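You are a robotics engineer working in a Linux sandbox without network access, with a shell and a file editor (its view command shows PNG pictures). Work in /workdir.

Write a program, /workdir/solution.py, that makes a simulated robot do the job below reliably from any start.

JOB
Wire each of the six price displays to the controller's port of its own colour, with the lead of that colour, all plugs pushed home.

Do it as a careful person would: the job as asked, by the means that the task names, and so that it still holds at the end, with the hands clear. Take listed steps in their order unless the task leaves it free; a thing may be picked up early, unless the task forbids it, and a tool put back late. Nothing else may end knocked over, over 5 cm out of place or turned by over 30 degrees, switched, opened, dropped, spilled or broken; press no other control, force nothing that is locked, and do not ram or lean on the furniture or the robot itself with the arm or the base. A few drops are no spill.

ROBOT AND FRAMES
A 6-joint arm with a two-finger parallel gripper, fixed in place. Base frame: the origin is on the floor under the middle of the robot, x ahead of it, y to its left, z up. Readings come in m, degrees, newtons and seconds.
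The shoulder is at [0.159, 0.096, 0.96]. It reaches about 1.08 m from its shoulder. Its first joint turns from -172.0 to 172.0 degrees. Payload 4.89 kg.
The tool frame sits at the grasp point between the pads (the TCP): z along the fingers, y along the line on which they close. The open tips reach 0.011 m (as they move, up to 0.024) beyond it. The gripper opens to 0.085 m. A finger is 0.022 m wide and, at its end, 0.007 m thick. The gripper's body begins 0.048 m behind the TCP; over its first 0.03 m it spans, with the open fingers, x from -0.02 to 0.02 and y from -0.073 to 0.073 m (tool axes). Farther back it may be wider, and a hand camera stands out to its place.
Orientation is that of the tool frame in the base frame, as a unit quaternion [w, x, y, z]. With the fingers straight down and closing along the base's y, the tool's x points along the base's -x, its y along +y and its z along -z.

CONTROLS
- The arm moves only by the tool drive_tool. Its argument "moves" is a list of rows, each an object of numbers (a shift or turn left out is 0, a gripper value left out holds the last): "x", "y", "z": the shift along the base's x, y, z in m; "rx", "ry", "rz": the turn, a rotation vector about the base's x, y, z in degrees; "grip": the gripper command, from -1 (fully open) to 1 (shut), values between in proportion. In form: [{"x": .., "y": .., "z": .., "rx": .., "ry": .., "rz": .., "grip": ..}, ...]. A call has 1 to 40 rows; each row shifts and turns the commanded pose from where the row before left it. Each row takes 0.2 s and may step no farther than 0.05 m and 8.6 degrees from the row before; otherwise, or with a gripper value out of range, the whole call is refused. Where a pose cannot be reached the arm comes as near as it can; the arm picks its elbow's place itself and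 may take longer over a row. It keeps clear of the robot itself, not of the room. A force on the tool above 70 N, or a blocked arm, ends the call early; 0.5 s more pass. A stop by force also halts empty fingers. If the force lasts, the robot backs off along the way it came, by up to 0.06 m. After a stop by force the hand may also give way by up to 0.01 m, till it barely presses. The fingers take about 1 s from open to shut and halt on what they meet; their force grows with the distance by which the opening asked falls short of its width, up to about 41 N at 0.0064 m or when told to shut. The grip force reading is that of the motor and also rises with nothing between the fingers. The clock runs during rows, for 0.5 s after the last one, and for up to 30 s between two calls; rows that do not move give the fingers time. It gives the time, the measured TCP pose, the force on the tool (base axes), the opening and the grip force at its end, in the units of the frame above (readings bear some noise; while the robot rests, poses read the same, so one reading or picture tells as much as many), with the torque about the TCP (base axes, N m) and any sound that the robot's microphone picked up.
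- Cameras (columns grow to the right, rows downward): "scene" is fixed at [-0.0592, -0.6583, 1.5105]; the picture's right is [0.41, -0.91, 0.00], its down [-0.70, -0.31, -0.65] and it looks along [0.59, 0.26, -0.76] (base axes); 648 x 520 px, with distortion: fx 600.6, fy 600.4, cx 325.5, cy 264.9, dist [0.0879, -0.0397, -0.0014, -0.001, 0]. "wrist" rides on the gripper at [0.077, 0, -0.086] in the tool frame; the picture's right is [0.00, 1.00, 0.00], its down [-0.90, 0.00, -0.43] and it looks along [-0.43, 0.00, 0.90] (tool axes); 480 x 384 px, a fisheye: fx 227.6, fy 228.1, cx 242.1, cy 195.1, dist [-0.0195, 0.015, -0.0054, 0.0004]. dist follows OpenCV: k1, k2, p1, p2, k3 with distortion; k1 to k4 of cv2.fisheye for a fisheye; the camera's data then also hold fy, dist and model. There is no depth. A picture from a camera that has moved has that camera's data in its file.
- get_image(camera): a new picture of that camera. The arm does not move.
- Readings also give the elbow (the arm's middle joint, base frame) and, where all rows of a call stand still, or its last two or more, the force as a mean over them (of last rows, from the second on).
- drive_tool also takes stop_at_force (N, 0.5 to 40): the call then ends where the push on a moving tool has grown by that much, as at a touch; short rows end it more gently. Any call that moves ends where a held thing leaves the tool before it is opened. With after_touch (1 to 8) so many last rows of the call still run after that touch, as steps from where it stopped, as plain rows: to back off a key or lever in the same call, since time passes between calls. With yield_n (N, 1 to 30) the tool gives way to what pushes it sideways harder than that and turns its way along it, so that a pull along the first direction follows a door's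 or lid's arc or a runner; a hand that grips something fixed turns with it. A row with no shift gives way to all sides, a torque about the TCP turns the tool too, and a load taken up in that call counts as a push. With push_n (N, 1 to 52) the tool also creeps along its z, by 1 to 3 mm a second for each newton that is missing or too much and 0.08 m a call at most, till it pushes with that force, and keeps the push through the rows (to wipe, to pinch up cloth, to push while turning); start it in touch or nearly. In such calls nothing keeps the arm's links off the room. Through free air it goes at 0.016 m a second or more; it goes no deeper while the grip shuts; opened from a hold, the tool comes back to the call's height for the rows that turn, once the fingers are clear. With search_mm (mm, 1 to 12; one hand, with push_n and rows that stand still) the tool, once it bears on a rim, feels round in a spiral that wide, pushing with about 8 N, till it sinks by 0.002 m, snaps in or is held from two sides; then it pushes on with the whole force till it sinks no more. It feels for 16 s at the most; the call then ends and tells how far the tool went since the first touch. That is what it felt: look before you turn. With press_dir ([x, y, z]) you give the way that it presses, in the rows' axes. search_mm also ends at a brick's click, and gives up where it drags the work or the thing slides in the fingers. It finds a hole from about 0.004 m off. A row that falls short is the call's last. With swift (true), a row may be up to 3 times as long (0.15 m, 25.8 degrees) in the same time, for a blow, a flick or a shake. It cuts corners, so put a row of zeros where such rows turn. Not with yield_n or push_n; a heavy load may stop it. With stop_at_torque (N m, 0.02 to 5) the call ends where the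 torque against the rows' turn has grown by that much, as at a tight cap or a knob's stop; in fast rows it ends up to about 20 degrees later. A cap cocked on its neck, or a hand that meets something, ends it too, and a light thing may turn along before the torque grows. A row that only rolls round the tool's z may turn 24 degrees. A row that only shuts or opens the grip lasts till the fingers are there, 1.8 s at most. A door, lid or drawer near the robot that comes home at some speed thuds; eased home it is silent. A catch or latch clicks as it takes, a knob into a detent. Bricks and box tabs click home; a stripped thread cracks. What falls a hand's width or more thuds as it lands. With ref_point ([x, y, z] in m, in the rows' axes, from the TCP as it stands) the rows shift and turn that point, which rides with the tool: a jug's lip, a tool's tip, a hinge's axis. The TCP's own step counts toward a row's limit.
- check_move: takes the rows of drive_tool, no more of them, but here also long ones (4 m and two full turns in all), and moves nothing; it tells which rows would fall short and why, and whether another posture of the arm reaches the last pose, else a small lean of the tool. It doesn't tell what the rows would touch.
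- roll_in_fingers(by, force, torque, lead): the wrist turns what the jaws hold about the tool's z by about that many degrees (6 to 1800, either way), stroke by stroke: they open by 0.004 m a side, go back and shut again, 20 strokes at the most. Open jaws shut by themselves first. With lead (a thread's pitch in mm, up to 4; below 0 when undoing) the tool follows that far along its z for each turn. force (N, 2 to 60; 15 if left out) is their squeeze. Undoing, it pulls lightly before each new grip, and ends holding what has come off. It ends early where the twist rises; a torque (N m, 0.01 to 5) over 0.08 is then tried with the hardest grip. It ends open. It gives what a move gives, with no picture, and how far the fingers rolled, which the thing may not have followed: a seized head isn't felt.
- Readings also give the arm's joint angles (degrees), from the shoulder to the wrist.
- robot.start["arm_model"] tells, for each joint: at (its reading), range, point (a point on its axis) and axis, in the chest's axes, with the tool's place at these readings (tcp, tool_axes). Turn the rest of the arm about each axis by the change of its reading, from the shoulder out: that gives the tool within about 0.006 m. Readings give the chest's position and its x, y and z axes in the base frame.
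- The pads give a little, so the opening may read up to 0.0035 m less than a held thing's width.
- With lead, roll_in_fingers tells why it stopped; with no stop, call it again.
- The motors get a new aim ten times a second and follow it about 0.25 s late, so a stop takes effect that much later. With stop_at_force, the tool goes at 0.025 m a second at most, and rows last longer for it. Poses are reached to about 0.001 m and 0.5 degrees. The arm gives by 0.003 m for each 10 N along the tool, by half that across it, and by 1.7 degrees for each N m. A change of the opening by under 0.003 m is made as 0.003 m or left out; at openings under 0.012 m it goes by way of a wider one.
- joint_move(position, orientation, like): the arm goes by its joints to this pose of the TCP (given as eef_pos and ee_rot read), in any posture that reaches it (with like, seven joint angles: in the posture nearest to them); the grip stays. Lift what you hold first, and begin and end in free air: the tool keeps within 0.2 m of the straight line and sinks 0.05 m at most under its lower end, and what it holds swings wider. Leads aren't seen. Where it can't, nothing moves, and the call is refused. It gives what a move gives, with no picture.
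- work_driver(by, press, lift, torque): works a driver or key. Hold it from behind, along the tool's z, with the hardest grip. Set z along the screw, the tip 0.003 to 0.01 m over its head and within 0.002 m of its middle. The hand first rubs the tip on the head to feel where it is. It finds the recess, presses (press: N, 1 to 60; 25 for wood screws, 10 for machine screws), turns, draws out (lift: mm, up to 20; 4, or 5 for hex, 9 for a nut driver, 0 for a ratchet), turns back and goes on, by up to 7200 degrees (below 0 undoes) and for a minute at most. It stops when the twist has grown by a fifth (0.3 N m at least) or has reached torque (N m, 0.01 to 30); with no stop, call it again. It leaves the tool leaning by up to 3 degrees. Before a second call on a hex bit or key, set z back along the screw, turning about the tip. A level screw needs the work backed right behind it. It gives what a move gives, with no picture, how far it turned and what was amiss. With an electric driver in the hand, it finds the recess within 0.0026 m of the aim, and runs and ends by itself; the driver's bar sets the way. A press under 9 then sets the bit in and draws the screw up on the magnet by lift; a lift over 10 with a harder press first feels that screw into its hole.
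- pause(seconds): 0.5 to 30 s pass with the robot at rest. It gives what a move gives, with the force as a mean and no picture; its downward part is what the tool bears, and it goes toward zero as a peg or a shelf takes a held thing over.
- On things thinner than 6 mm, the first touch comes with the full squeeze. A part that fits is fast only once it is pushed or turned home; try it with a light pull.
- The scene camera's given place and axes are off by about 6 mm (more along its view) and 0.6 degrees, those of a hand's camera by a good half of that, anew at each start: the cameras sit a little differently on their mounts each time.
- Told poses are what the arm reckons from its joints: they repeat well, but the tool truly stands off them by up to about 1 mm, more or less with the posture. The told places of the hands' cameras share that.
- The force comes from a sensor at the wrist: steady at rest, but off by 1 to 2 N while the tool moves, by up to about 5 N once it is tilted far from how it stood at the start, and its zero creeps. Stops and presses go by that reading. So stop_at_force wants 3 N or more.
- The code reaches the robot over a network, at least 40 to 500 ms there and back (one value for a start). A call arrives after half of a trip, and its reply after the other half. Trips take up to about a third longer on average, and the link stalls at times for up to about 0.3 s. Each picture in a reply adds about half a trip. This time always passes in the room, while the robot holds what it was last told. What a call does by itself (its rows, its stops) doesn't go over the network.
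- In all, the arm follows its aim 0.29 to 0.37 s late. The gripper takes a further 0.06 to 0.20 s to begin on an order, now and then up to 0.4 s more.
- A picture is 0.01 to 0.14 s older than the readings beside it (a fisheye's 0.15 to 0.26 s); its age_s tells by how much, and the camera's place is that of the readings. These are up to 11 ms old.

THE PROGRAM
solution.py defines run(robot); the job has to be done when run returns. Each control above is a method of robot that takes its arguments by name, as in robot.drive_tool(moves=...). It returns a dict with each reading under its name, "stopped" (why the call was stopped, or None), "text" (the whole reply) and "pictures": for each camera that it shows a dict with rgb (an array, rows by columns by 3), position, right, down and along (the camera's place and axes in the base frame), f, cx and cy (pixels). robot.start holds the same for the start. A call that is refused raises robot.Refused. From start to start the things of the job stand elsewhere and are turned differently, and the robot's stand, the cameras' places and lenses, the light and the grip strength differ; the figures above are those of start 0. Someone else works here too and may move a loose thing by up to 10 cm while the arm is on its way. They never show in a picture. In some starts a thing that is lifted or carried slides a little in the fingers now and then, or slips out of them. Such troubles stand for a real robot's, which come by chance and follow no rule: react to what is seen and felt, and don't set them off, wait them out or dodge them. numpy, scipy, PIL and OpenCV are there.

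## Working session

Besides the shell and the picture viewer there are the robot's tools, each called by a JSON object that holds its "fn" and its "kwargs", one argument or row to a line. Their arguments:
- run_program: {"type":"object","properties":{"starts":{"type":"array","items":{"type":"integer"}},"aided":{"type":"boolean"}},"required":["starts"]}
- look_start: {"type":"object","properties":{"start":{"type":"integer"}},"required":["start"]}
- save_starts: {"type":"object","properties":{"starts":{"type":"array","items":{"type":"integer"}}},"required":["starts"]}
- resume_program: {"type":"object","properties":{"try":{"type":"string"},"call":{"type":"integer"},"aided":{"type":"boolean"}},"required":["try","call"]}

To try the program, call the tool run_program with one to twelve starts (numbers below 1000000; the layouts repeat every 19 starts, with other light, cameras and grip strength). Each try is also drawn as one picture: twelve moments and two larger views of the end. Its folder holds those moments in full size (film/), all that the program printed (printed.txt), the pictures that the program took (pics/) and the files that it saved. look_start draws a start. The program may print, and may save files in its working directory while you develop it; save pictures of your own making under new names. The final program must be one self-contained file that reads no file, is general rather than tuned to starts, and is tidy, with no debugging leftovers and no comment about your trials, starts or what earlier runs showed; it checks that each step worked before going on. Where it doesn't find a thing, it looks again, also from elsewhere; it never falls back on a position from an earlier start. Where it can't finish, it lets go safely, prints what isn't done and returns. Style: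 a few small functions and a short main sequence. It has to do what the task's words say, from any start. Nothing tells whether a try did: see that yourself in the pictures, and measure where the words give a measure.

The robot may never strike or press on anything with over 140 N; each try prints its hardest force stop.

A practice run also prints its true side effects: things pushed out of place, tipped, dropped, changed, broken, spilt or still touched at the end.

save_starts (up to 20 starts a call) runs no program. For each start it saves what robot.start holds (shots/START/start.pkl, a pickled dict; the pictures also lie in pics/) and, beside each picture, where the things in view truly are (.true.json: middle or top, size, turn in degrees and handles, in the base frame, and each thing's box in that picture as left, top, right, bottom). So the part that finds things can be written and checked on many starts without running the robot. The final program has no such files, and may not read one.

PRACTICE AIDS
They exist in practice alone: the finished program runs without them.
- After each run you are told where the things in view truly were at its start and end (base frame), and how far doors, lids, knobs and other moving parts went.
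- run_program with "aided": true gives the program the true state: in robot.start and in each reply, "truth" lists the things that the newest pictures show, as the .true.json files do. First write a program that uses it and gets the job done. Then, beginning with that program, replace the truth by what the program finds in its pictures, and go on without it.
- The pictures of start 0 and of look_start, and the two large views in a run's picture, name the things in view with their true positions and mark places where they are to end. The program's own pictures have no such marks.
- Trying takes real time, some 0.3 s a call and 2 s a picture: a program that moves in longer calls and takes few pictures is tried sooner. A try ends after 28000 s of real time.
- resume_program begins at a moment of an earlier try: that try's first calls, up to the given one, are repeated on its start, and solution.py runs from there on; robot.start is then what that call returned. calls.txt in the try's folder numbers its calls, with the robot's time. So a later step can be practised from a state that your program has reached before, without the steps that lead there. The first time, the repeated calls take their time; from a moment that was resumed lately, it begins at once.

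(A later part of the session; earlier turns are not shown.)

View /workdir/v/scene0.png

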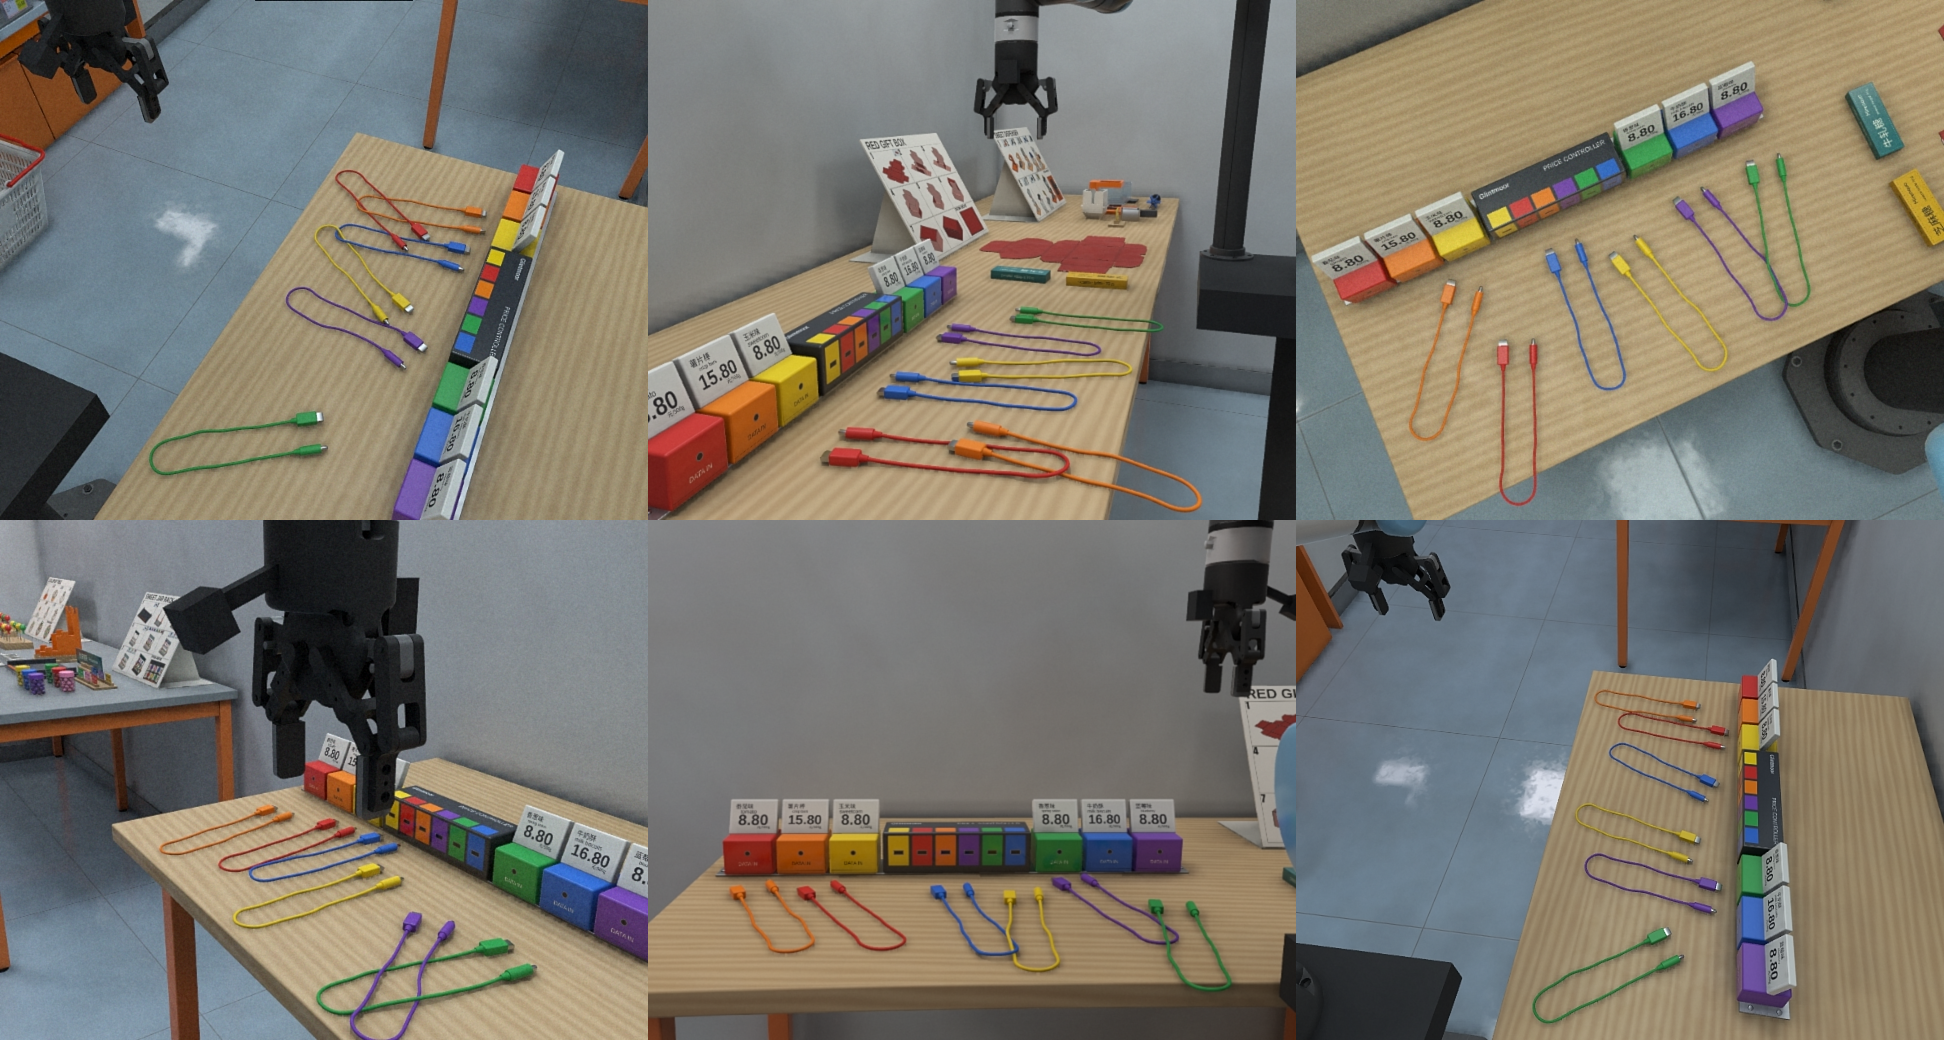

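View /workdir/v/scene1.png

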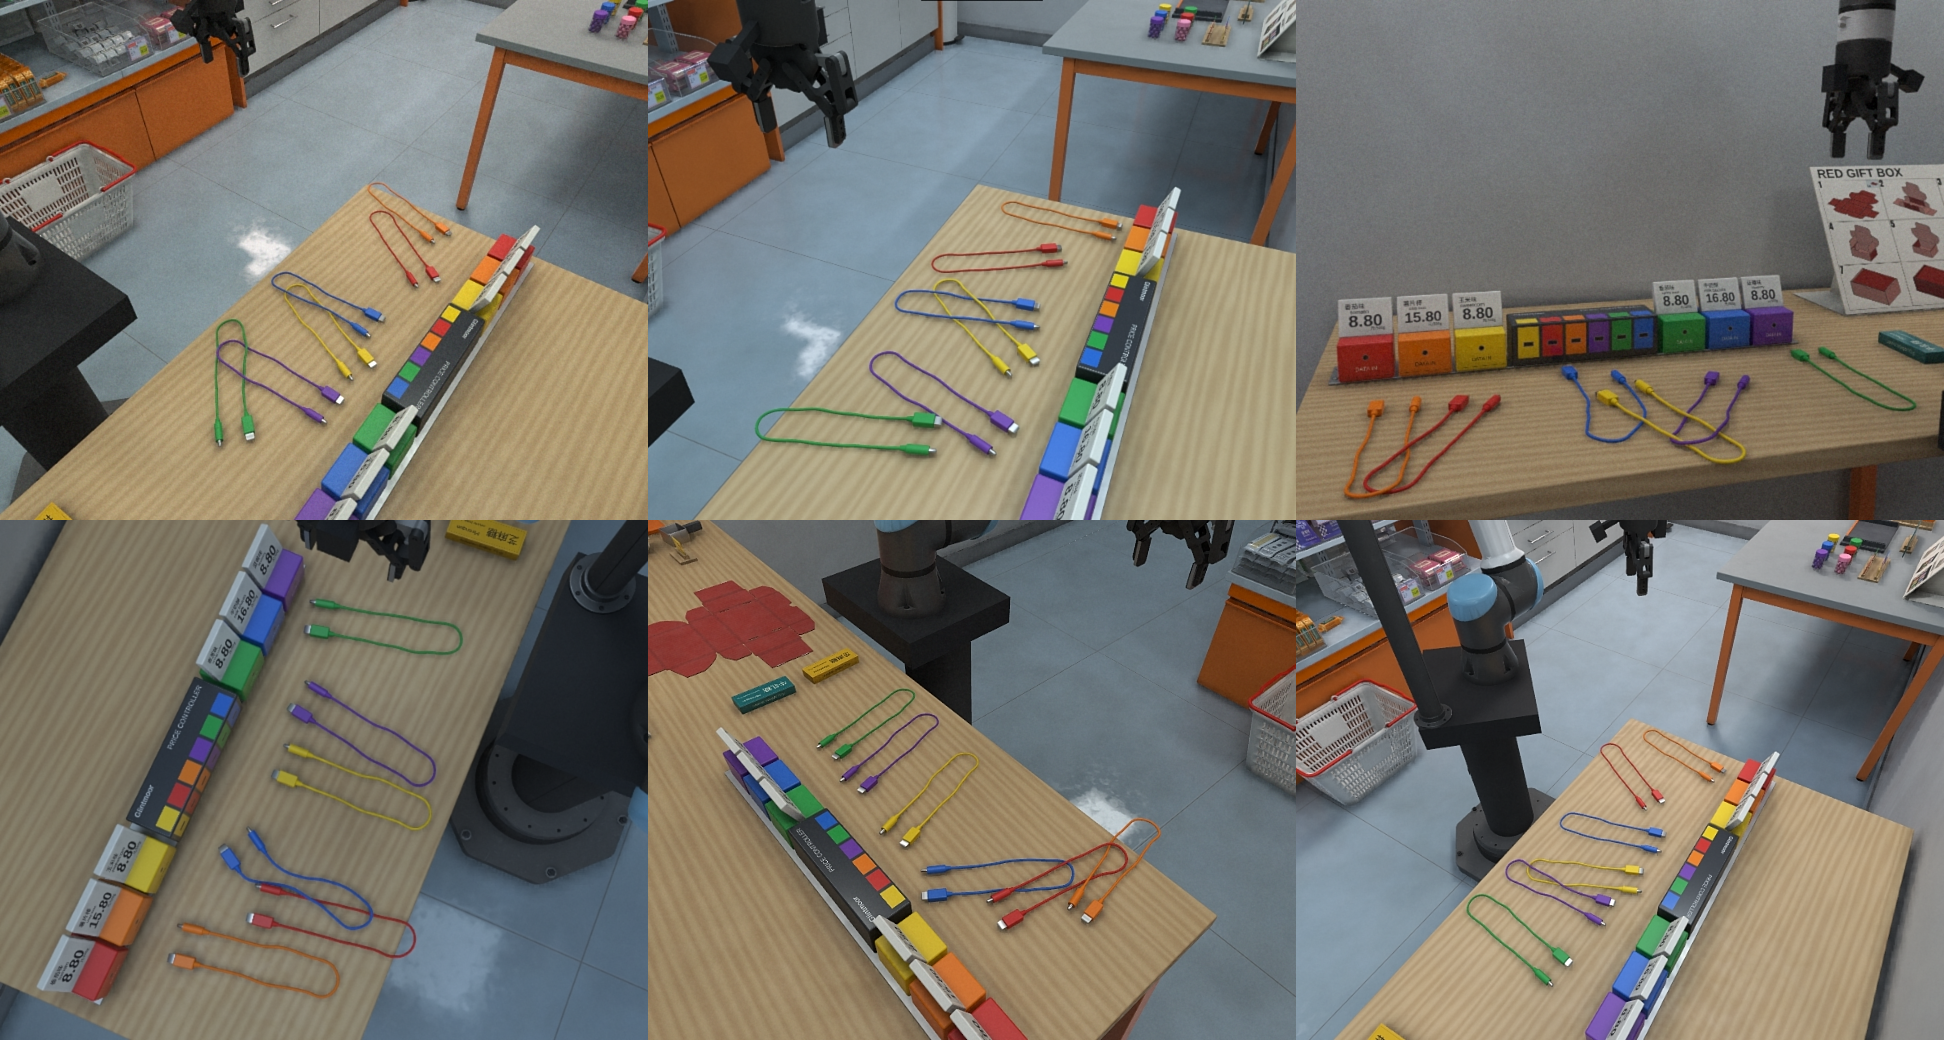

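View /workdir/v/scene2.png

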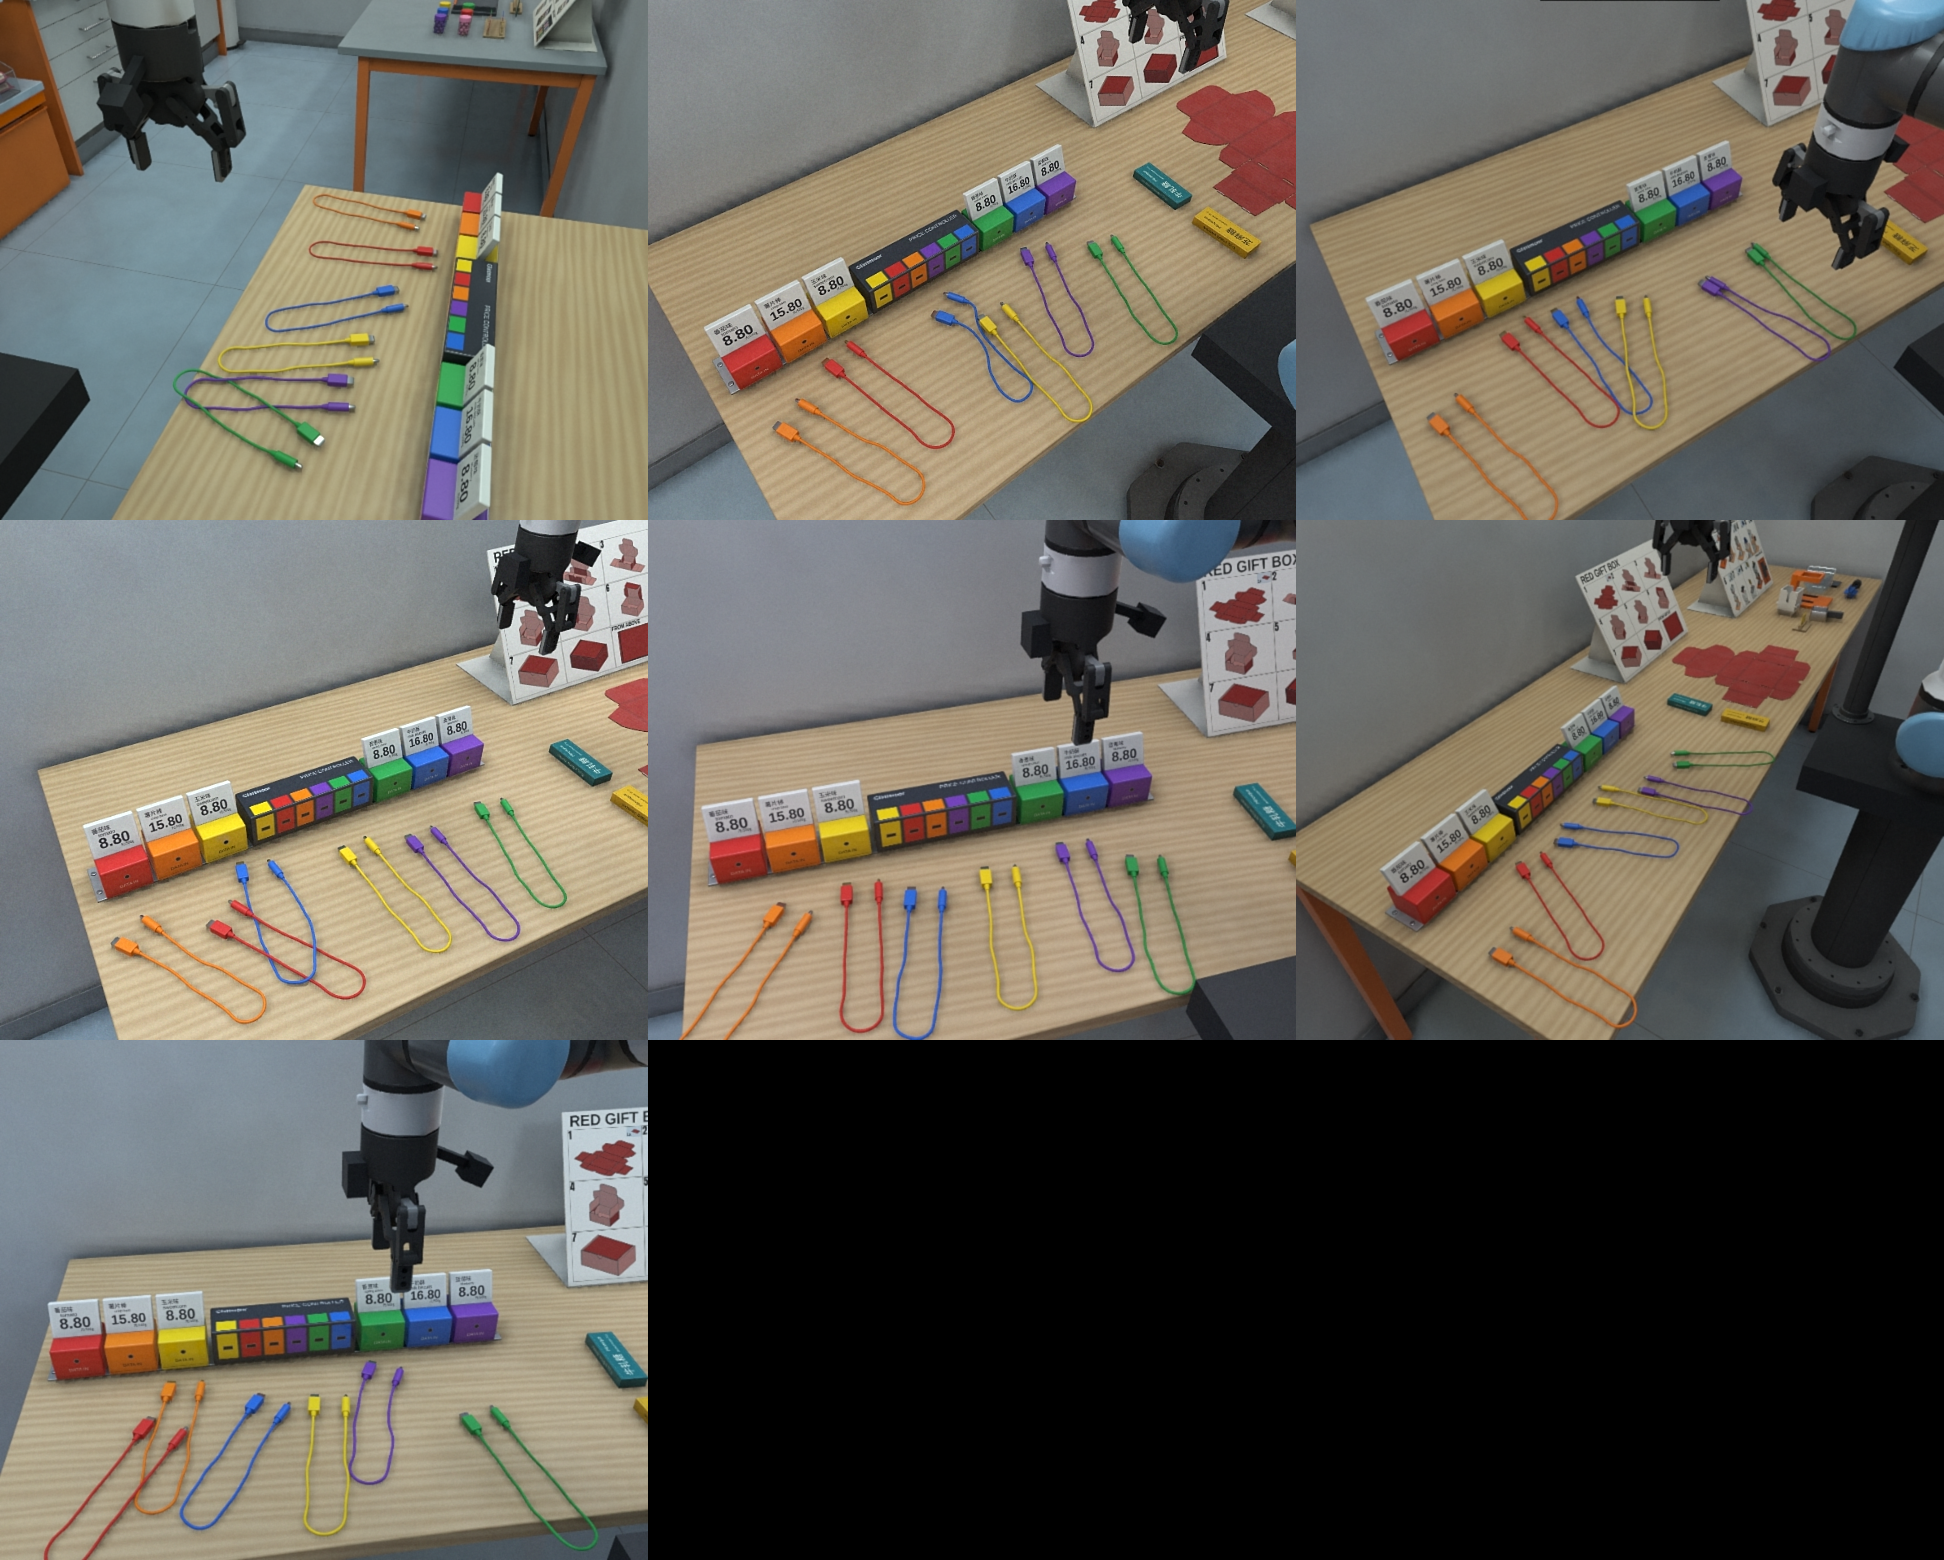

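```bash
cd /workdir; python3 -c "
import json
names={}
for i in range(19):
    th={}
    for c in ['scene','wrist']:
        d=json.load(open(f'shots/{i}/pics/000_{c}.true.json'))
        for k in d:
            if k not in('time_s','things'): print(k,d[k])
        for t in d['things']: th[t['name']]=t
    for n in th: names[n]=names.get(n,0)+1
    print(i,' | '.join(f\"{n[0]}{n.split()[1][0]} {t['centre'][0]:.2f},{t['centre'][1]:.2f},{t['centre'][2]:.3f} {t['yaw']:.0f} {t['tilt']}\" for n,t in th.items() if 'plug' in n))
print(names)
"; python3 -c "
from PIL import Image
im=Image.open('/workdir/shots/4/pics/000_scene.png').crop((60,260,560,400)).resize((2000,560),Image.LANCZOS); im.save('/workdir/v/a.png')"
```

```text
0 rf 0.66,-0.50,0.746 148 88 | rr 0.62,-0.47,0.746 148 89 | of 0.75,-0.57,0.745 -172 90 | or 0.70,-0.58,0.746 -169 90 | yf 0.50,-0.52,0.745 153 90 | yr 0.47,-0.50,0.746 145 90 | gf 0.26,-0.47,0.745 -148 90 | gr 0.23,-0.49,0.746 -148 90 | bf 0.65,-0.57,0.745 -173 90 | br 0.61,-0.57,0.746 179 90
1 rf 0.68,-0.53,0.745 -169 90 | rr 0.64,-0.54,0.746 -169 90 | of 0.63,-0.42,0.745 176 90 | or 0.59,-0.42,0.746 175 90 | yf 0.47,-0.48,0.745 -156 90 | yr 0.43,-0.50,0.746 -156 90 | gf 0.23,-0.47,0.745 -175 90 | gr 0.19,-0.47,0.746 -175 90 | bf 0.54,-0.54,0.745 -172 90 | br 0.49,-0.55,0.746 -172 90
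2 rf 0.36,0.73,0.745 -113 90 | rr 0.34,0.69,0.746 -113 90 | of 0.48,0.77,0.745 -128 90 | or 0.45,0.73,0.746 -128 90 | yf 0.41,0.52,0.745 -76 90 | yr 0.42,0.48,0.746 -76 90 | gf 0.45,0.28,0.745 -105 90 | gr 0.44,0.23,0.746 -106 90 | bf 0.45,0.61,0.745 -95 90 | br 0.45,0.56,0.746 -95 90
3 rf 0.76,0.29,0.745 -83 90 | rr 0.77,0.24,0.746 -83 90 | of 0.71,0.39,0.745 -79 90 | or 0.72,0.35,0.746 -79 90 | yf 0.71,0.12,0.745 -90 90 | yr 0.71,0.07,0.746 -90 90 | gf 0.71,-0.11,0.745 -106 90 | gr 0.69,-0.16,0.746 -99 90 | bf 0.78,0.20,0.745 -93 90 | br 0.78,0.16,0.746 -93 90
4 rf 0.67,-0.49,0.745 -149 90 | rr 0.63,-0.51,0.746 -149 90 | of 0.76,-0.49,0.745 -153 90 | or 0.72,-0.51,0.746 -153 90 | yf 0.40,-0.46,0.745 176 90 | yr 0.36,-0.47,0.746 176 90 | gf 0.22,-0.43,0.746 170 88 | gr 0.17,-0.42,0.746 171 90 | bf 0.49,-0.49,0.745 -165 90 | br 0.45,-0.49,0.746 -172 90
5 rf 0.72,-0.58,0.745 172 90 | rr 0.68,-0.57,0.746 172 90 | of 0.79,-0.52,0.745 174 90 | or 0.75,-0.51,0.746 174 90 | yf 0.45,-0.54,0.745 166 90 | yr 0.41,-0.52,0.746 166 90 | gf 0.26,-0.50,0.745 -147 90 | gr 0.23,-0.52,0.746 -147 90 | bf 0.58,-0.56,0.745 157 90 | br 0.55,-0.55,0.746 157 90
6 rf 0.57,-0.60,0.745 147 90 | rr 0.53,-0.57,0.746 147 90 | of 0.69,-0.55,0.745 162 90 | or 0.65,-0.54,0.746 162 90 | yf 0.33,-0.60,0.745 162 90 | yr 0.29,-0.58,0.746 160 90 | gf 0.12,-0.52,0.745 142 90 | gr 0.09,-0.49,0.746 140 90 | bf 0.41,-0.56,0.745 -176 90 | br 0.37,-0.56,0.746 175 89
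7 rf 0.67,-0.54,0.745 -150 90 | rr 0.63,-0.56,0.746 -150 90 | of 0.79,-0.62,0.745 179 90 | or 0.74,-0.62,0.746 179 90 | yf 0.41,-0.59,0.745 145 90 | yr 0.37,-0.57,0.746 148 90 | gf 0.25,-0.51,0.746 -164 90 | gr 0.20,-0.52,0.746 -163 90 | bf 0.51,-0.56,0.745 -171 90 | br 0.46,-0.57,0.746 -167 88
8 rf 0.65,-0.45,0.745 156 90 | rr 0.61,-0.44,0.746 150 90 | of 0.75,-0.46,0.745 176 90 | or 0.70,-0.46,0.746 174 90 | yf 0.47,-0.42,0.746 -165 90 | yr 0.42,-0.44,0.746 -169 90 | gf 0.16,-0.51,0.745 179 90 | gr 0.11,-0.51,0.746 179 90 | bf 0.50,-0.52,0.745 -176 90 | br 0.44,-0.49,0.746 -174 90
9 rf 0.53,-0.42,0.745 -171 90 | rr 0.48,-0.43,0.746 -171 90 | of 0.61,-0.49,0.745 -170 90 | or 0.57,-0.50,0.746 -170 90 | yf 0.33,-0.47,0.745 -178 90 | yr 0.29,-0.47,0.746 -178 90 | gf 0.11,-0.51,0.745 -167 90 | gr 0.07,-0.52,0.746 -167 90 | bf 0.47,-0.50,0.745 149 90 | br 0.43,-0.47,0.746 149 90
10 rf 0.41,0.70,0.745 -99 90 | rr 0.40,0.67,0.746 -102 89 | of 0.32,0.77,0.745 -82 90 | or 0.32,0.74,0.746 -76 88 | yf 0.43,0.49,0.745 -73 90 | yr 0.45,0.45,0.746 -73 90 | gf 0.41,0.26,0.745 -78 90 | gr 0.42,0.22,0.746 -78 90 | bf 0.47,0.61,0.745 -125 90 | br 0.44,0.57,0.746 -123 90
11 rf 0.39,-0.50,0.745 -164 90 | rr 0.35,-0.51,0.746 -164 90 | of 0.56,-0.45,0.745 -146 90 | or 0.52,-0.47,0.746 -146 90 | yf 0.29,-0.67,0.745 -110 90 | yr 0.27,-0.71,0.746 -112 90 | gf 0.12,-0.81,0.745 -142 90 | gr 0.09,-0.83,0.746 -142 90 | bf 0.36,-0.59,0.745 -120 90 | br 0.34,-0.63,0.746 -120 90
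12 rf 0.60,-0.62,0.745 -175 90 | rr 0.56,-0.62,0.746 -175 90 | of 0.72,-0.58,0.745 171 90 | or 0.68,-0.57,0.746 171 90 | yf 0.36,-0.55,0.745 -160 90 | yr 0.32,-0.56,0.746 -160 90 | gf 0.18,-0.52,0.746 155 88 | gr 0.14,-0.50,0.746 167 90 | bf 0.48,-0.57,0.745 -150 90 | br 0.44,-0.59,0.746 -150 90
13 rf 0.62,-0.52,0.745 -166 90 | rr 0.58,-0.53,0.746 -166 90 | of 0.72,-0.47,0.745 -157 90 | or 0.68,-0.49,0.746 -157 90 | yf 0.39,-0.44,0.746 179 90 | yr 0.34,-0.44,0.746 179 90 | gf 0.14,-0.46,0.745 163 90 | gr 0.10,-0.44,0.746 163 90 | bf 0.43,-0.50,0.745 -150 90 | br 0.40,-0.52,0.746 -150 90
14 rf 0.64,-0.56,0.745 -167 90 | rr 0.60,-0.57,0.746 -167 90 | of 0.78,-0.49,0.745 -165 90 | or 0.74,-0.50,0.746 -165 90 | yf 0.46,-0.52,0.745 153 90 | yr 0.42,-0.50,0.746 154 90 | gf 0.20,-0.49,0.745 180 90 | gr 0.19,-0.50,0.746 -175 90 | bf 0.55,-0.56,0.745 -176 90 | br 0.51,-0.56,0.746 173 90
15 rf 0.67,-0.49,0.746 -150 88 | rr 0.64,-0.52,0.746 -154 90 | of 0.79,-0.53,0.745 -145 90 | or 0.75,-0.55,0.746 -156 90 | yf 0.45,-0.54,0.745 -177 90 | yr 0.41,-0.54,0.746 -177 90 | gf 0.21,-0.52,0.745 165 90 | gr 0.16,-0.51,0.746 165 90 | bf 0.61,-0.58,0.745 167 90 | br 0.56,-0.56,0.746 -174 90
16 rf 0.53,-0.50,0.745 172 90 | rr 0.48,-0.49,0.746 172 90 | of 0.62,-0.49,0.745 145 90 | or 0.59,-0.47,0.746 145 90 | yf 0.33,-0.48,0.745 169 90 | yr 0.29,-0.47,0.746 169 90 | gf 0.12,-0.44,0.745 163 90 | gr 0.08,-0.43,0.746 163 90 | bf 0.44,-0.47,0.745 163 90 | br 0.40,-0.46,0.746 163 90
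17 rf 0.64,-0.56,0.745 154 90 | rr 0.60,-0.54,0.746 154 90 | of 0.78,-0.48,0.745 -179 90 | or 0.73,-0.48,0.746 -179 90 | yf 0.41,-0.54,0.745 -161 90 | yr 0.37,-0.55,0.746 -161 90 | gf 0.22,-0.45,0.745 -147 90 | gr 0.18,-0.47,0.746 -147 90 | bf 0.54,-0.54,0.745 -159 90 | br 0.50,-0.55,0.746 -159 90
18 rf 0.67,-0.50,0.745 153 90 | rr 0.62,-0.47,0.746 150 90 | of 0.64,-0.57,0.745 169 90 | or 0.59,-0.56,0.746 172 90 | yf 0.44,-0.51,0.745 170 90 | yr 0.39,-0.50,0.746 170 90 | gf 0.23,-0.44,0.745 -168 90 | gr 0.19,-0.45,0.746 -168 90 | bf 0.52,-0.53,0.745 147 90 | br 0.48,-0.50,0.746 147 90
{'red lead': 19, 'red flat plug': 19, 'red round plug': 19, 'orange lead': 19, 'orange flat plug': 19, 'orange round plug': 19, 'yellow lead': 19, 'yellow flat plug': 19, 'yellow round plug': 19, 'green lead': 19, 'green flat plug': 19, 'green round plug': 19, 'blue lead': 19, 'blue flat plug': 19, 'blue round plug': 19, 'purple lead': 19}
```

View /workdir/v/a.png

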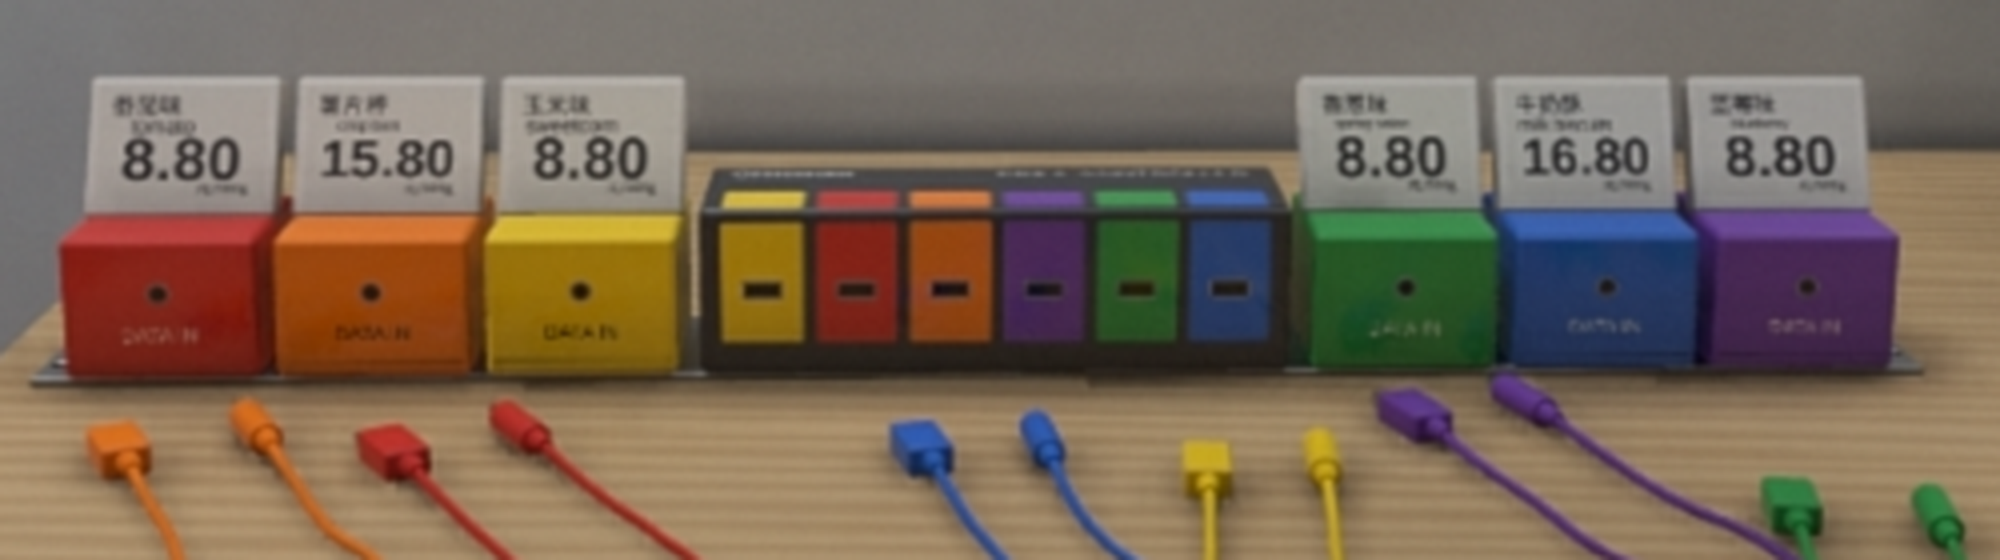

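```bash
mkdir -p /workdir/dev; cd /workdir; cat > dev/cam.py <<'EOF'
import numpy as np, cv2, json, pickle
from PIL import Image
def load(path):
    p=json.load(open(path.replace('.png','.json')))
    for k in('position','right','down','along','dist'): p[k]=np.array(p[k],float)
    p['rgb']=np.array(Image.open(path).convert('RGB'))
    return p
def project(p,X):
    X=np.asarray(X,float)-p['position']
    x,y,z=X@p['right'],X@p['down'],X@p['along']
    k=p['dist']
    if p['model']=='fisheye':
        r=np.hypot(x,y)+1e-12; t=np.arctan2(r,z); t2=t*t
        s=t*(1+t2*(k[0]+t2*(k[1]+t2*(k[2]+t2*k[3]))))/r
        u,v=x*s,y*s
    else:
        x,y=x/z,y/z; r2=x*x+y*y; s=1+r2*(k[0]+r2*(k[1]+r2*k[4]))
        u=x*s+2*k[2]*x*y+k[3]*(r2+2*x*x); v=y*s+k[2]*(r2+2*y*y)+2*k[3]*x*y
    return np.stack([p['f']*u+p['cx'],p['fy']*v+p['cy']],-1)
def ray(p,uv):
    uv=np.asarray(uv,float).reshape(-1,1,2)
    K=np.array([[p['f'],0,p['cx']],[0,p['fy'],p['cy']],[0,0,1]])
    n=(cv2.fisheye.undistortPoints(uv,K,p['dist']) if p['model']=='fisheye' else cv2.undistortPoints(uv,K,p['dist'])).reshape(-1,2)
    d=n[:,:1]*p['right']+n[:,1:]*p['down']+p['along']
    return d/np.linalg.norm(d,axis=1,keepdims=True)
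def onplane(p,uv,z):
    d=ray(p,uv); return p['position']+d*((z-p['position'][2])/d[:,2:])
def warp(p,o,ex,ey,w,h,interp=cv2.INTER_CUBIC):
    j,i=np.meshgrid(np.arange(w),np.arange(h))
    X=np.asarray(o)+j[...,None]*np.asarray(ex)+i[...,None]*np.asarray(ey)
    uv=project(p,X).astype(np.float32)
    return cv2.remap(p['rgb'],uv[...,0],uv[...,1],interp)
EOF
python3 -c "
import sys; sys.path.insert(0,'dev')
from cam import *
p=load('shots/0/pics/000_scene.png')
print(onplane(p,[[524,178],[412,488],[496,257],[464,343]],0.79))
p=load('shots/4/pics/000_scene.png')
print(onplane(p,[[60+157/4,260+294/4],[60+1807/4,260+287/4]],0.77))
print(onplane(p,[[60+66/4,260+376/4],[60+1895/4,260+366/4]],0.743))
"
cat > solution.py <<'EOF'
import numpy as np, time
from scipy.spatial.transform import Rotation as Rot
def pose(r):
    w,x,y,z=r['ee_rot']; return np.array(r['eef_pos'],float),Rot.from_quat([x,y,z,w])
def hand(heading,pitch):
    h,p=np.radians(heading),np.radians(pitch)
    f=np.array([np.cos(h),np.sin(h),0]); up=np.array([0,0,1.])
    z=f*np.sin(p)-up*np.cos(p); x=f*np.cos(p)+up*np.sin(p)
    return Rot.from_matrix(np.c_[x,np.cross(z,x),z])
def run(robot):
    st=[robot.start]
    def go(p,R,grip=None):
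        p0,R0=pose(st[0]); d=np.array(p)-p0; rv=(R*R0.inv()).as_rotvec(degrees=True)
        n=int(max(1,np.ceil(np.linalg.norm(d)/0.045),np.ceil(np.linalg.norm(rv)/8)))
        row=dict(zip(['x','y','z','rx','ry','rz'],map(float,np.r_[d,rv]/n)))
        if grip is not None: row['grip']=grip
        t=time.time()
        r=robot.drive_tool(moves=[row]*n+[{}]*2); st[0]=r
        print('go',p,'->',r['eef_pos'],np.round((pose(r)[1]*R.inv()).as_rotvec(degrees=True),2),r['stopped'],list(r.get('pictures',{})),r['t'],r['joint angles'],round(time.time()-t,1))
        return r
    def pic(c='wrist'):
        t=time.time()
        r=robot.get_image(camera=c); print('pic',r.get('t'),list(r),round(time.time()-t,1))
    r=go([0.45,-0.40,1.0],hand(-85,30)); print(r['text']); pic()
    print(robot.check_move(moves=[dict(x=0.4,y=-0.25,z=-0.2)]))
    go([0.45,-0.48,0.88],hand(-85,35)); pic()
    go([0.25,-0.48,0.88],hand(-85,35)); pic()
    go([0.65,-0.48,0.88],hand(-85,35)); pic()
    go([0.65,-0.52,0.80],hand(-85,45),0.5); pic()
    go([0.55,-0.54,0.80],hand(-85,45)); pic()
    go([0.45,-0.56,0.80],hand(-85,45)); pic()
    go([0.35,-0.56,0.80],hand(-85,45)); pic()
    go([0.25,-0.56,0.80],hand(-85,45)); pic()
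    go([0.26,-0.46,0.79],hand(-58,30)); pic()
    go([0.26,-0.46,0.88],hand(-58,30))
    go([0.45,-0.50,0.88],hand(-85,70),-1); 
    go([0.45,-0.56,0.80],hand(-85,70)); pic(); pic('scene')
    go([0.45,-0.45,0.9],hand(-85,45)); 
EOF
```

```text
[[ 0.82888292 -0.64894617  0.79      ]
 [ 0.22480135 -0.64436787  0.79      ]
 [ 0.62537395 -0.64915157  0.79      ]
 [ 0.44790351 -0.64670902  0.79      ]]
[[ 0.77901659 -0.64067648  0.77      ]
 [ 0.14401141 -0.61473069  0.77      ]]
[[ 0.80962918 -0.62525738  0.743     ]
 [ 0.11419782 -0.59836186  0.743     ]]
```

```bash
cd /workdir; sed -i 's/hand(-85/hand(-90/g' solution.py
```

```text
(no output)
```

{"fn": "run_program", "kwargs": {
  "starts": [0]
}}

```text
start 0: the program ran to its end; ended at 36 s after 27 calls; force stops 0; side effects: none; picture: runs/003_start0/film.png
truly, at the start (base frame, m): red lead middle [0.707, -0.385, 0.744]; red flat plug middle [0.663, -0.496, 0.746], turned 148.0 degrees; red round plug middle [0.624, -0.474, 0.746], turned 148.0 degrees; orange lead middle [0.705, -0.457, 0.743]; orange flat plug middle [0.746, -0.57, 0.745], turned -172.0 degrees; orange round plug middle [0.703, -0.579, 0.746], turned -169.0 degrees; yellow lead middle [0.551, -0.41, 0.743]; yellow flat plug middle [0.504, -0.52, 0.745], turned 153.0 degrees; yellow round plug middle [0.469, -0.499, 0.746], turned 145.0 degrees; green lead middle [0.182, -0.381, 0.742]; green flat plug middle [0.264, -0.47, 0.745], turned -148.0 degrees; green round plug middle [0.227, -0.493, 0.746], turned -148.0 degrees; blue lead middle [0.618, -0.45, 0.743]; blue flat plug middle [0.651, -0.567, 0.745], turned -173.0 degrees; blue round plug middle [0.609, -0.57, 0.746], turned 179.0 degrees; purple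 lead middle [0.44, -0.437, 0.742]
truly, at the end (base frame, m): red lead middle [0.707, -0.385, 0.744]; red flat plug middle [0.663, -0.496, 0.746], turned 148.0 degrees; red round plug middle [0.624, -0.474, 0.746], turned 148.0 degrees; orange lead middle [0.705, -0.457, 0.743]; orange flat plug middle [0.746, -0.57, 0.745], turned -172.0 degrees; orange round plug middle [0.703, -0.579, 0.746], turned -169.0 degrees; yellow lead middle [0.551, -0.41, 0.743]; yellow flat plug middle [0.504, -0.52, 0.745], turned 153.0 degrees; yellow round plug middle [0.469, -0.499, 0.746], turned 145.0 degrees; green lead middle [0.182, -0.381, 0.742]; green flat plug middle [0.264, -0.47, 0.745], turned -148.0 degrees; green round plug middle [0.227, -0.493, 0.746], turned -148.0 degrees; blue lead middle [0.618, -0.45, 0.743]; blue flat plug middle [0.651, -0.567, 0.745], turned -173.0 degrees; blue round plug middle [0.609, -0.57, 0.746], turned 179.0 degrees; purple lead middle [0.44, -0.437, 0.742]
he last pose from here)', 'pictures': {}}
go [0.45, -0.48, 0.88] -> [0.4498, -0.4804, 0.8794] [ 0.2  -0.08  0.02] None [] 6.5 [-56.3, 25.4, 0.0, 118.3, 173.8, 108.3, -151.3] 0.7
pic None ['stopped', 'text', 'taken', 'pictures'] 1.0
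go [0.25, -0.48, 0.88] -> [0.2504, -0.4791, 0.8803] [0.03 0.15 0.21] None [] 9.3 [-80.8, 14.6, 0.0, 138.6, 187.9, 95.3, -172.7] 1.2
pic None ['stopped', 'text', 'taken', 'pictures'] 0.7
go [0.65, -0.48, 0.88] -> [0.6493, -0.4802, 0.8796] [-0.13 -0.1  -0.05] None [] 12.9 [-41.4, 40.2, 0.0, 89.3, 154.4, 115.6, -137.0] 1.0
pic None ['stopped', 'text', 'taken', 'pictures'] 0.9
go [0.65, -0.52, 0.8] -> [0.6501, -0.5202, 0.8006] [-0.08  0.09 -0.21] None [] 15.2 [-41.8, 52.8, 0.0, 87.4, 173.8, 122.0, -141.6] 0.7
pic None ['stopped', 'text', 'taken', 'pictures'] 0.8
go [0.55, -0.54, 0.8] -> [0.5502, -0.5398, 0.7999] [0.1  0.01 0.44] None [] 17.6 [-49.7, 47.8, 0.0, 100.9, 186.0, 117.0, -149.4] 0.9
pic None ['stopped', 'text', 'taken', 'pictures'] 0.6
go [0.45, -0.56, 0.8] -> [0.4502, -0.5595, 0.8002] [ 0.03  0.04 -0.11] None [] 20.0 [-58.9, 44.4, 0.0, 111.3, 196.2, 111.4, -156.9] 0.7
pic None ['stopped', 'text', 'taken', 'pictures'] 0.9
go [0.35, -0.56, 0.8] -> [0.3497, -0.5608, 0.7998] [ 0.03  0.04 -0.11] None [] 22.4 [-69.3, 41.5, 0.0, 121.9, 206.3, 104.5, -165.1] 0.7
pic None ['stopped', 'text', 'taken', 'pictures'] 0.7
go [0.25, -0.56, 0.8] -> [0.2501, -0.5597, 0.8] [ 0.03  0.04 -0.11] None [] 24.8 [-81.9, 39.7, 0.0, 130.2, 214.5, 95.8, -174.3] 0.7
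pic None ['stopped', 'text', 'taken', 'pictures'] 0.7
go [0.26, -0.46, 0.79] -> [0.2519, -0.5544, 0.7993] [-13.97  -4.27 -30.58] None [] 26.4 [-82.2, 39.3, 0.0, 131.0, 214.5, 94.5, -175.3] 0.6
pic None ['stopped', 'text', 'taken', 'pictures'] 0.6
go [0.26, -0.46, 0.88] -> [0.2532, -0.5521, 0.8016] [-13.6   -4.06 -30.54] None [] 28.1 [-82.0, 38.6, 0.0, 131.2, 213.6, 94.7, -175.2] 0.4
go [0.45, -0.5, 0.88] -> [0.4507, -0.4998, 0.8799] [0.04 0.17 0.38] None [] 30.4 [-51.4, 46.9, 0.0, 117.8, 229.7, 125.6, -164.9] 0.8
go [0.45, -0.56, 0.8] -> [0.4503, -0.5502, 0.8276] [ 0.22  0.2  -0.14] stopped in row 5: the arm was blocked (forearm on something outside); the commanded pose is now the measured one [] 32.9 [-54.9, 55.7, 0.0, 110.0, 231.4, 122.9, -166.4] 1.0
pic None ['stopped', 'text', 'taken', 'pictures'] 0.7
pic None ['stopped', 'text', 'taken', 'pictures'] 0.8
go [0.45, -0.45, 0.9] -> [0.4497, -0.4497, 0.9] [-0.08  0.    0.  ] None [] 36.0 [-51.8, 24.9, 0.0, 124.1, 187.1, 115.9, -150.9] 1.0
```

```bash
cd /workdir; head -c 2500 runs/003_start0/printed.txt; ls runs/003_start0 runs/003_start0/pics; cat runs/003_start0/calls.txt | head; cat > dev/mont.py <<'EOF'
import sys
from PIL import Image, ImageDraw
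def mont(files,out,cols=3,scale=1.0,crop=None):
    ims=[Image.open(f).convert('RGB') for f in files]
    if crop: ims=[im.crop(crop) for im in ims]
    W,H=[int(v*scale) for v in ims[0].size]
    o=Image.new('RGB',(W*cols,H*((len(ims)+cols-1)//cols)))
    for k,im in enumerate(ims):
        im=im.resize((W,H),Image.BICUBIC); ImageDraw.Draw(im).text((2,2),files[k].split('/')[-1],fill=(255,0,255))
        o.paste(im,((k%cols)*W,(k//cols)*H))
    o.save(out)
if __name__=='__main__':
    mont(sys.argv[4:],sys.argv[1],int(sys.argv[2]),float(sys.argv[3]))
EOF
python3 dev/mont.py v/a.png 3 1.35 $(ls runs/003_start0/pics/*wrist.png | tail -11 | head -9)
```

```text
go [0.45, -0.4, 1.0] -> [0.4492, -0.4002, 1.0008] [-0.16 -0.04 -0.16] None [] 3.6 [-51.8, 5.4, 0.0, 117.8, 147.8, 108.1, -145.6] 1.2
t: 3.6
eef_pos: [0.4492, -0.4002, 1.0008]
ee_rot: [-0.184, -0.682, 0.684, -0.184]
force: [-1.7, -0.7, -0.2]
mean force: [-1.25, -1.15, 0.11]
ft_torque: [0.1, -0.25, 0.13]
opening: 0.0851
finger_force: 0.1
joint angles: [-51.8, 5.4, 0.0, 117.8, 147.8, 108.1, -145.6]
elbow: [0.09, -0.0271, 1.383]
joints allow a turn about the tool's z of: [320.0, -30.0]
chest position: [0.0001, -0.0, 0.96]
chest axes: [[1.0, 0.0, 0.0], [0.0, 1.0, 0.0], [0.0, 0.0, 1.0]]
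pic None ['stopped', 'text', 'taken', 'pictures'] 0.9
{'stopped': None, 'text': 'would fall short: row 1 (row 1: joint 3 at its end (1 is at the shoulder); short by 0.033 m and 0.0 degrees; no clear posture reaches the last pose from here)', 'would fall short': 'row 1 (row 1: joint 3 at its end (1 is at the shoulder); short by 0.033 m and 0.0 degrees; no clear posture reaches the last pose from here)', 'pictures': {}}
go [0.45, -0.48, 0.88] -> [0.4498, -0.4804, 0.8794] [ 0.2  -0.08  0.02] None [] 6.5 [-56.3, 25.4, 0.0, 118.3, 173.8, 108.3, -151.3] 0.7
pic None ['stopped', 'text', 'taken', 'pictures'] 1.0
go [0.25, -0.48, 0.88] -> [0.2504, -0.4791, 0.8803] [0.03 0.15 0.21] None [] 9.3 [-80.8, 14.6, 0.0, 138.6, 187.9, 95.3, -172.7] 1.2
pic None ['stopped', 'text', 'taken', 'pictures'] 0.7
go [0.65, -0.48, 0.88] -> [0.6493, -0.4802, 0.8796] [-0.13 -0.1  -0.05] None [] 12.9 [-41.4, 40.2, 0.0, 89.3, 154.4, 115.6, -137.0] 1.0
pic None ['stopped', 'text', 'taken', 'pictures'] 0.9
go [0.65, -0.52, 0.8] -> [0.6501, -0.5202, 0.8006] [-0.08  0.09 -0.21] None [] 15.2 [-41.8, 52.8, 0.0, 87.4, 173.8, 122.0, -141.6] 0.7
pic None ['stopped', 'text', 'taken', 'pictures'] 0.8
go [0.55, -0.54, 0.8] -> [0.5502, -0.5398, 0.7999] [0.1  0.01 0.44] None [] 17.6 [-49.7, 47.8, 0.0, 100.9, 186.0, 117.0, -149.4] 0.9
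pic None ['stopped', 'text', 'taken', 'pictures'] 0.6
go [0.45, -0.56, 0.8] -> [0.4502, -0.5595, 0.8002] [ 0.03  0.04 -0.11] None [] 20.0 [-58.9, 44.4, 0.0, 111.3, 196.2, 111.4, -156.9] 0.7
pic None ['stopped', 'text', 'taken', 'pictures'] 0.9
go [0.35, -0.56, 0.8] -> [0.3497, -0.5608, 0.7998] [ 0.03  0.04 -0.11] None [] 22.4 [-69.3, 41.5, 0.0, 121.9, 206.3, 104.5, -165.1] 0.7
pic None ['stopped', 'text', 'taken', 'pictures'] 0.7
go [0.25, -0.56, 0.8] -> [0.2501, -0.5597, 0.8] [ 0.03  0.04 -0.11] None [] 24.8 [-81.9, 39.7, 0.0, 130.2, 214.5, 95.8, -174.3] 0.7
pic None ['stopped', 'text', 'taken'runs/003_start0:
calls.txt
film
film.png
pics
printed.txt
solution.py

runs/003_start0/pics:
000_scene.json
000_scene.png
000_wrist.json
000_wrist.png
002_wrist.json
002_wrist.png
006_wrist.json
006_wrist.png
008_wrist.json
008_wrist.png
011_wrist.json
011_wrist.png
013_wrist.json
013_wrist.png
015_wrist.json
015_wrist.png
018_wrist.json
018_wrist.png
020_wrist.json
020_wrist.png
022_wrist.json
022_wrist.png
025_wrist.json
025_wrist.png
030_wrist.json
030_wrist.png
031_scene.json
031_scene.png
1 3.6 s drive_tool
2 3.9 s get_image
3 4.4 s check_move
4 6.5 s drive_tool
5 6.8 s get_image
6 9.3 s drive_tool
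7 9.6 s get_image
8 12.9 s drive_tool
9 13.2 s get_image
10 15.2 s drive_tool
```

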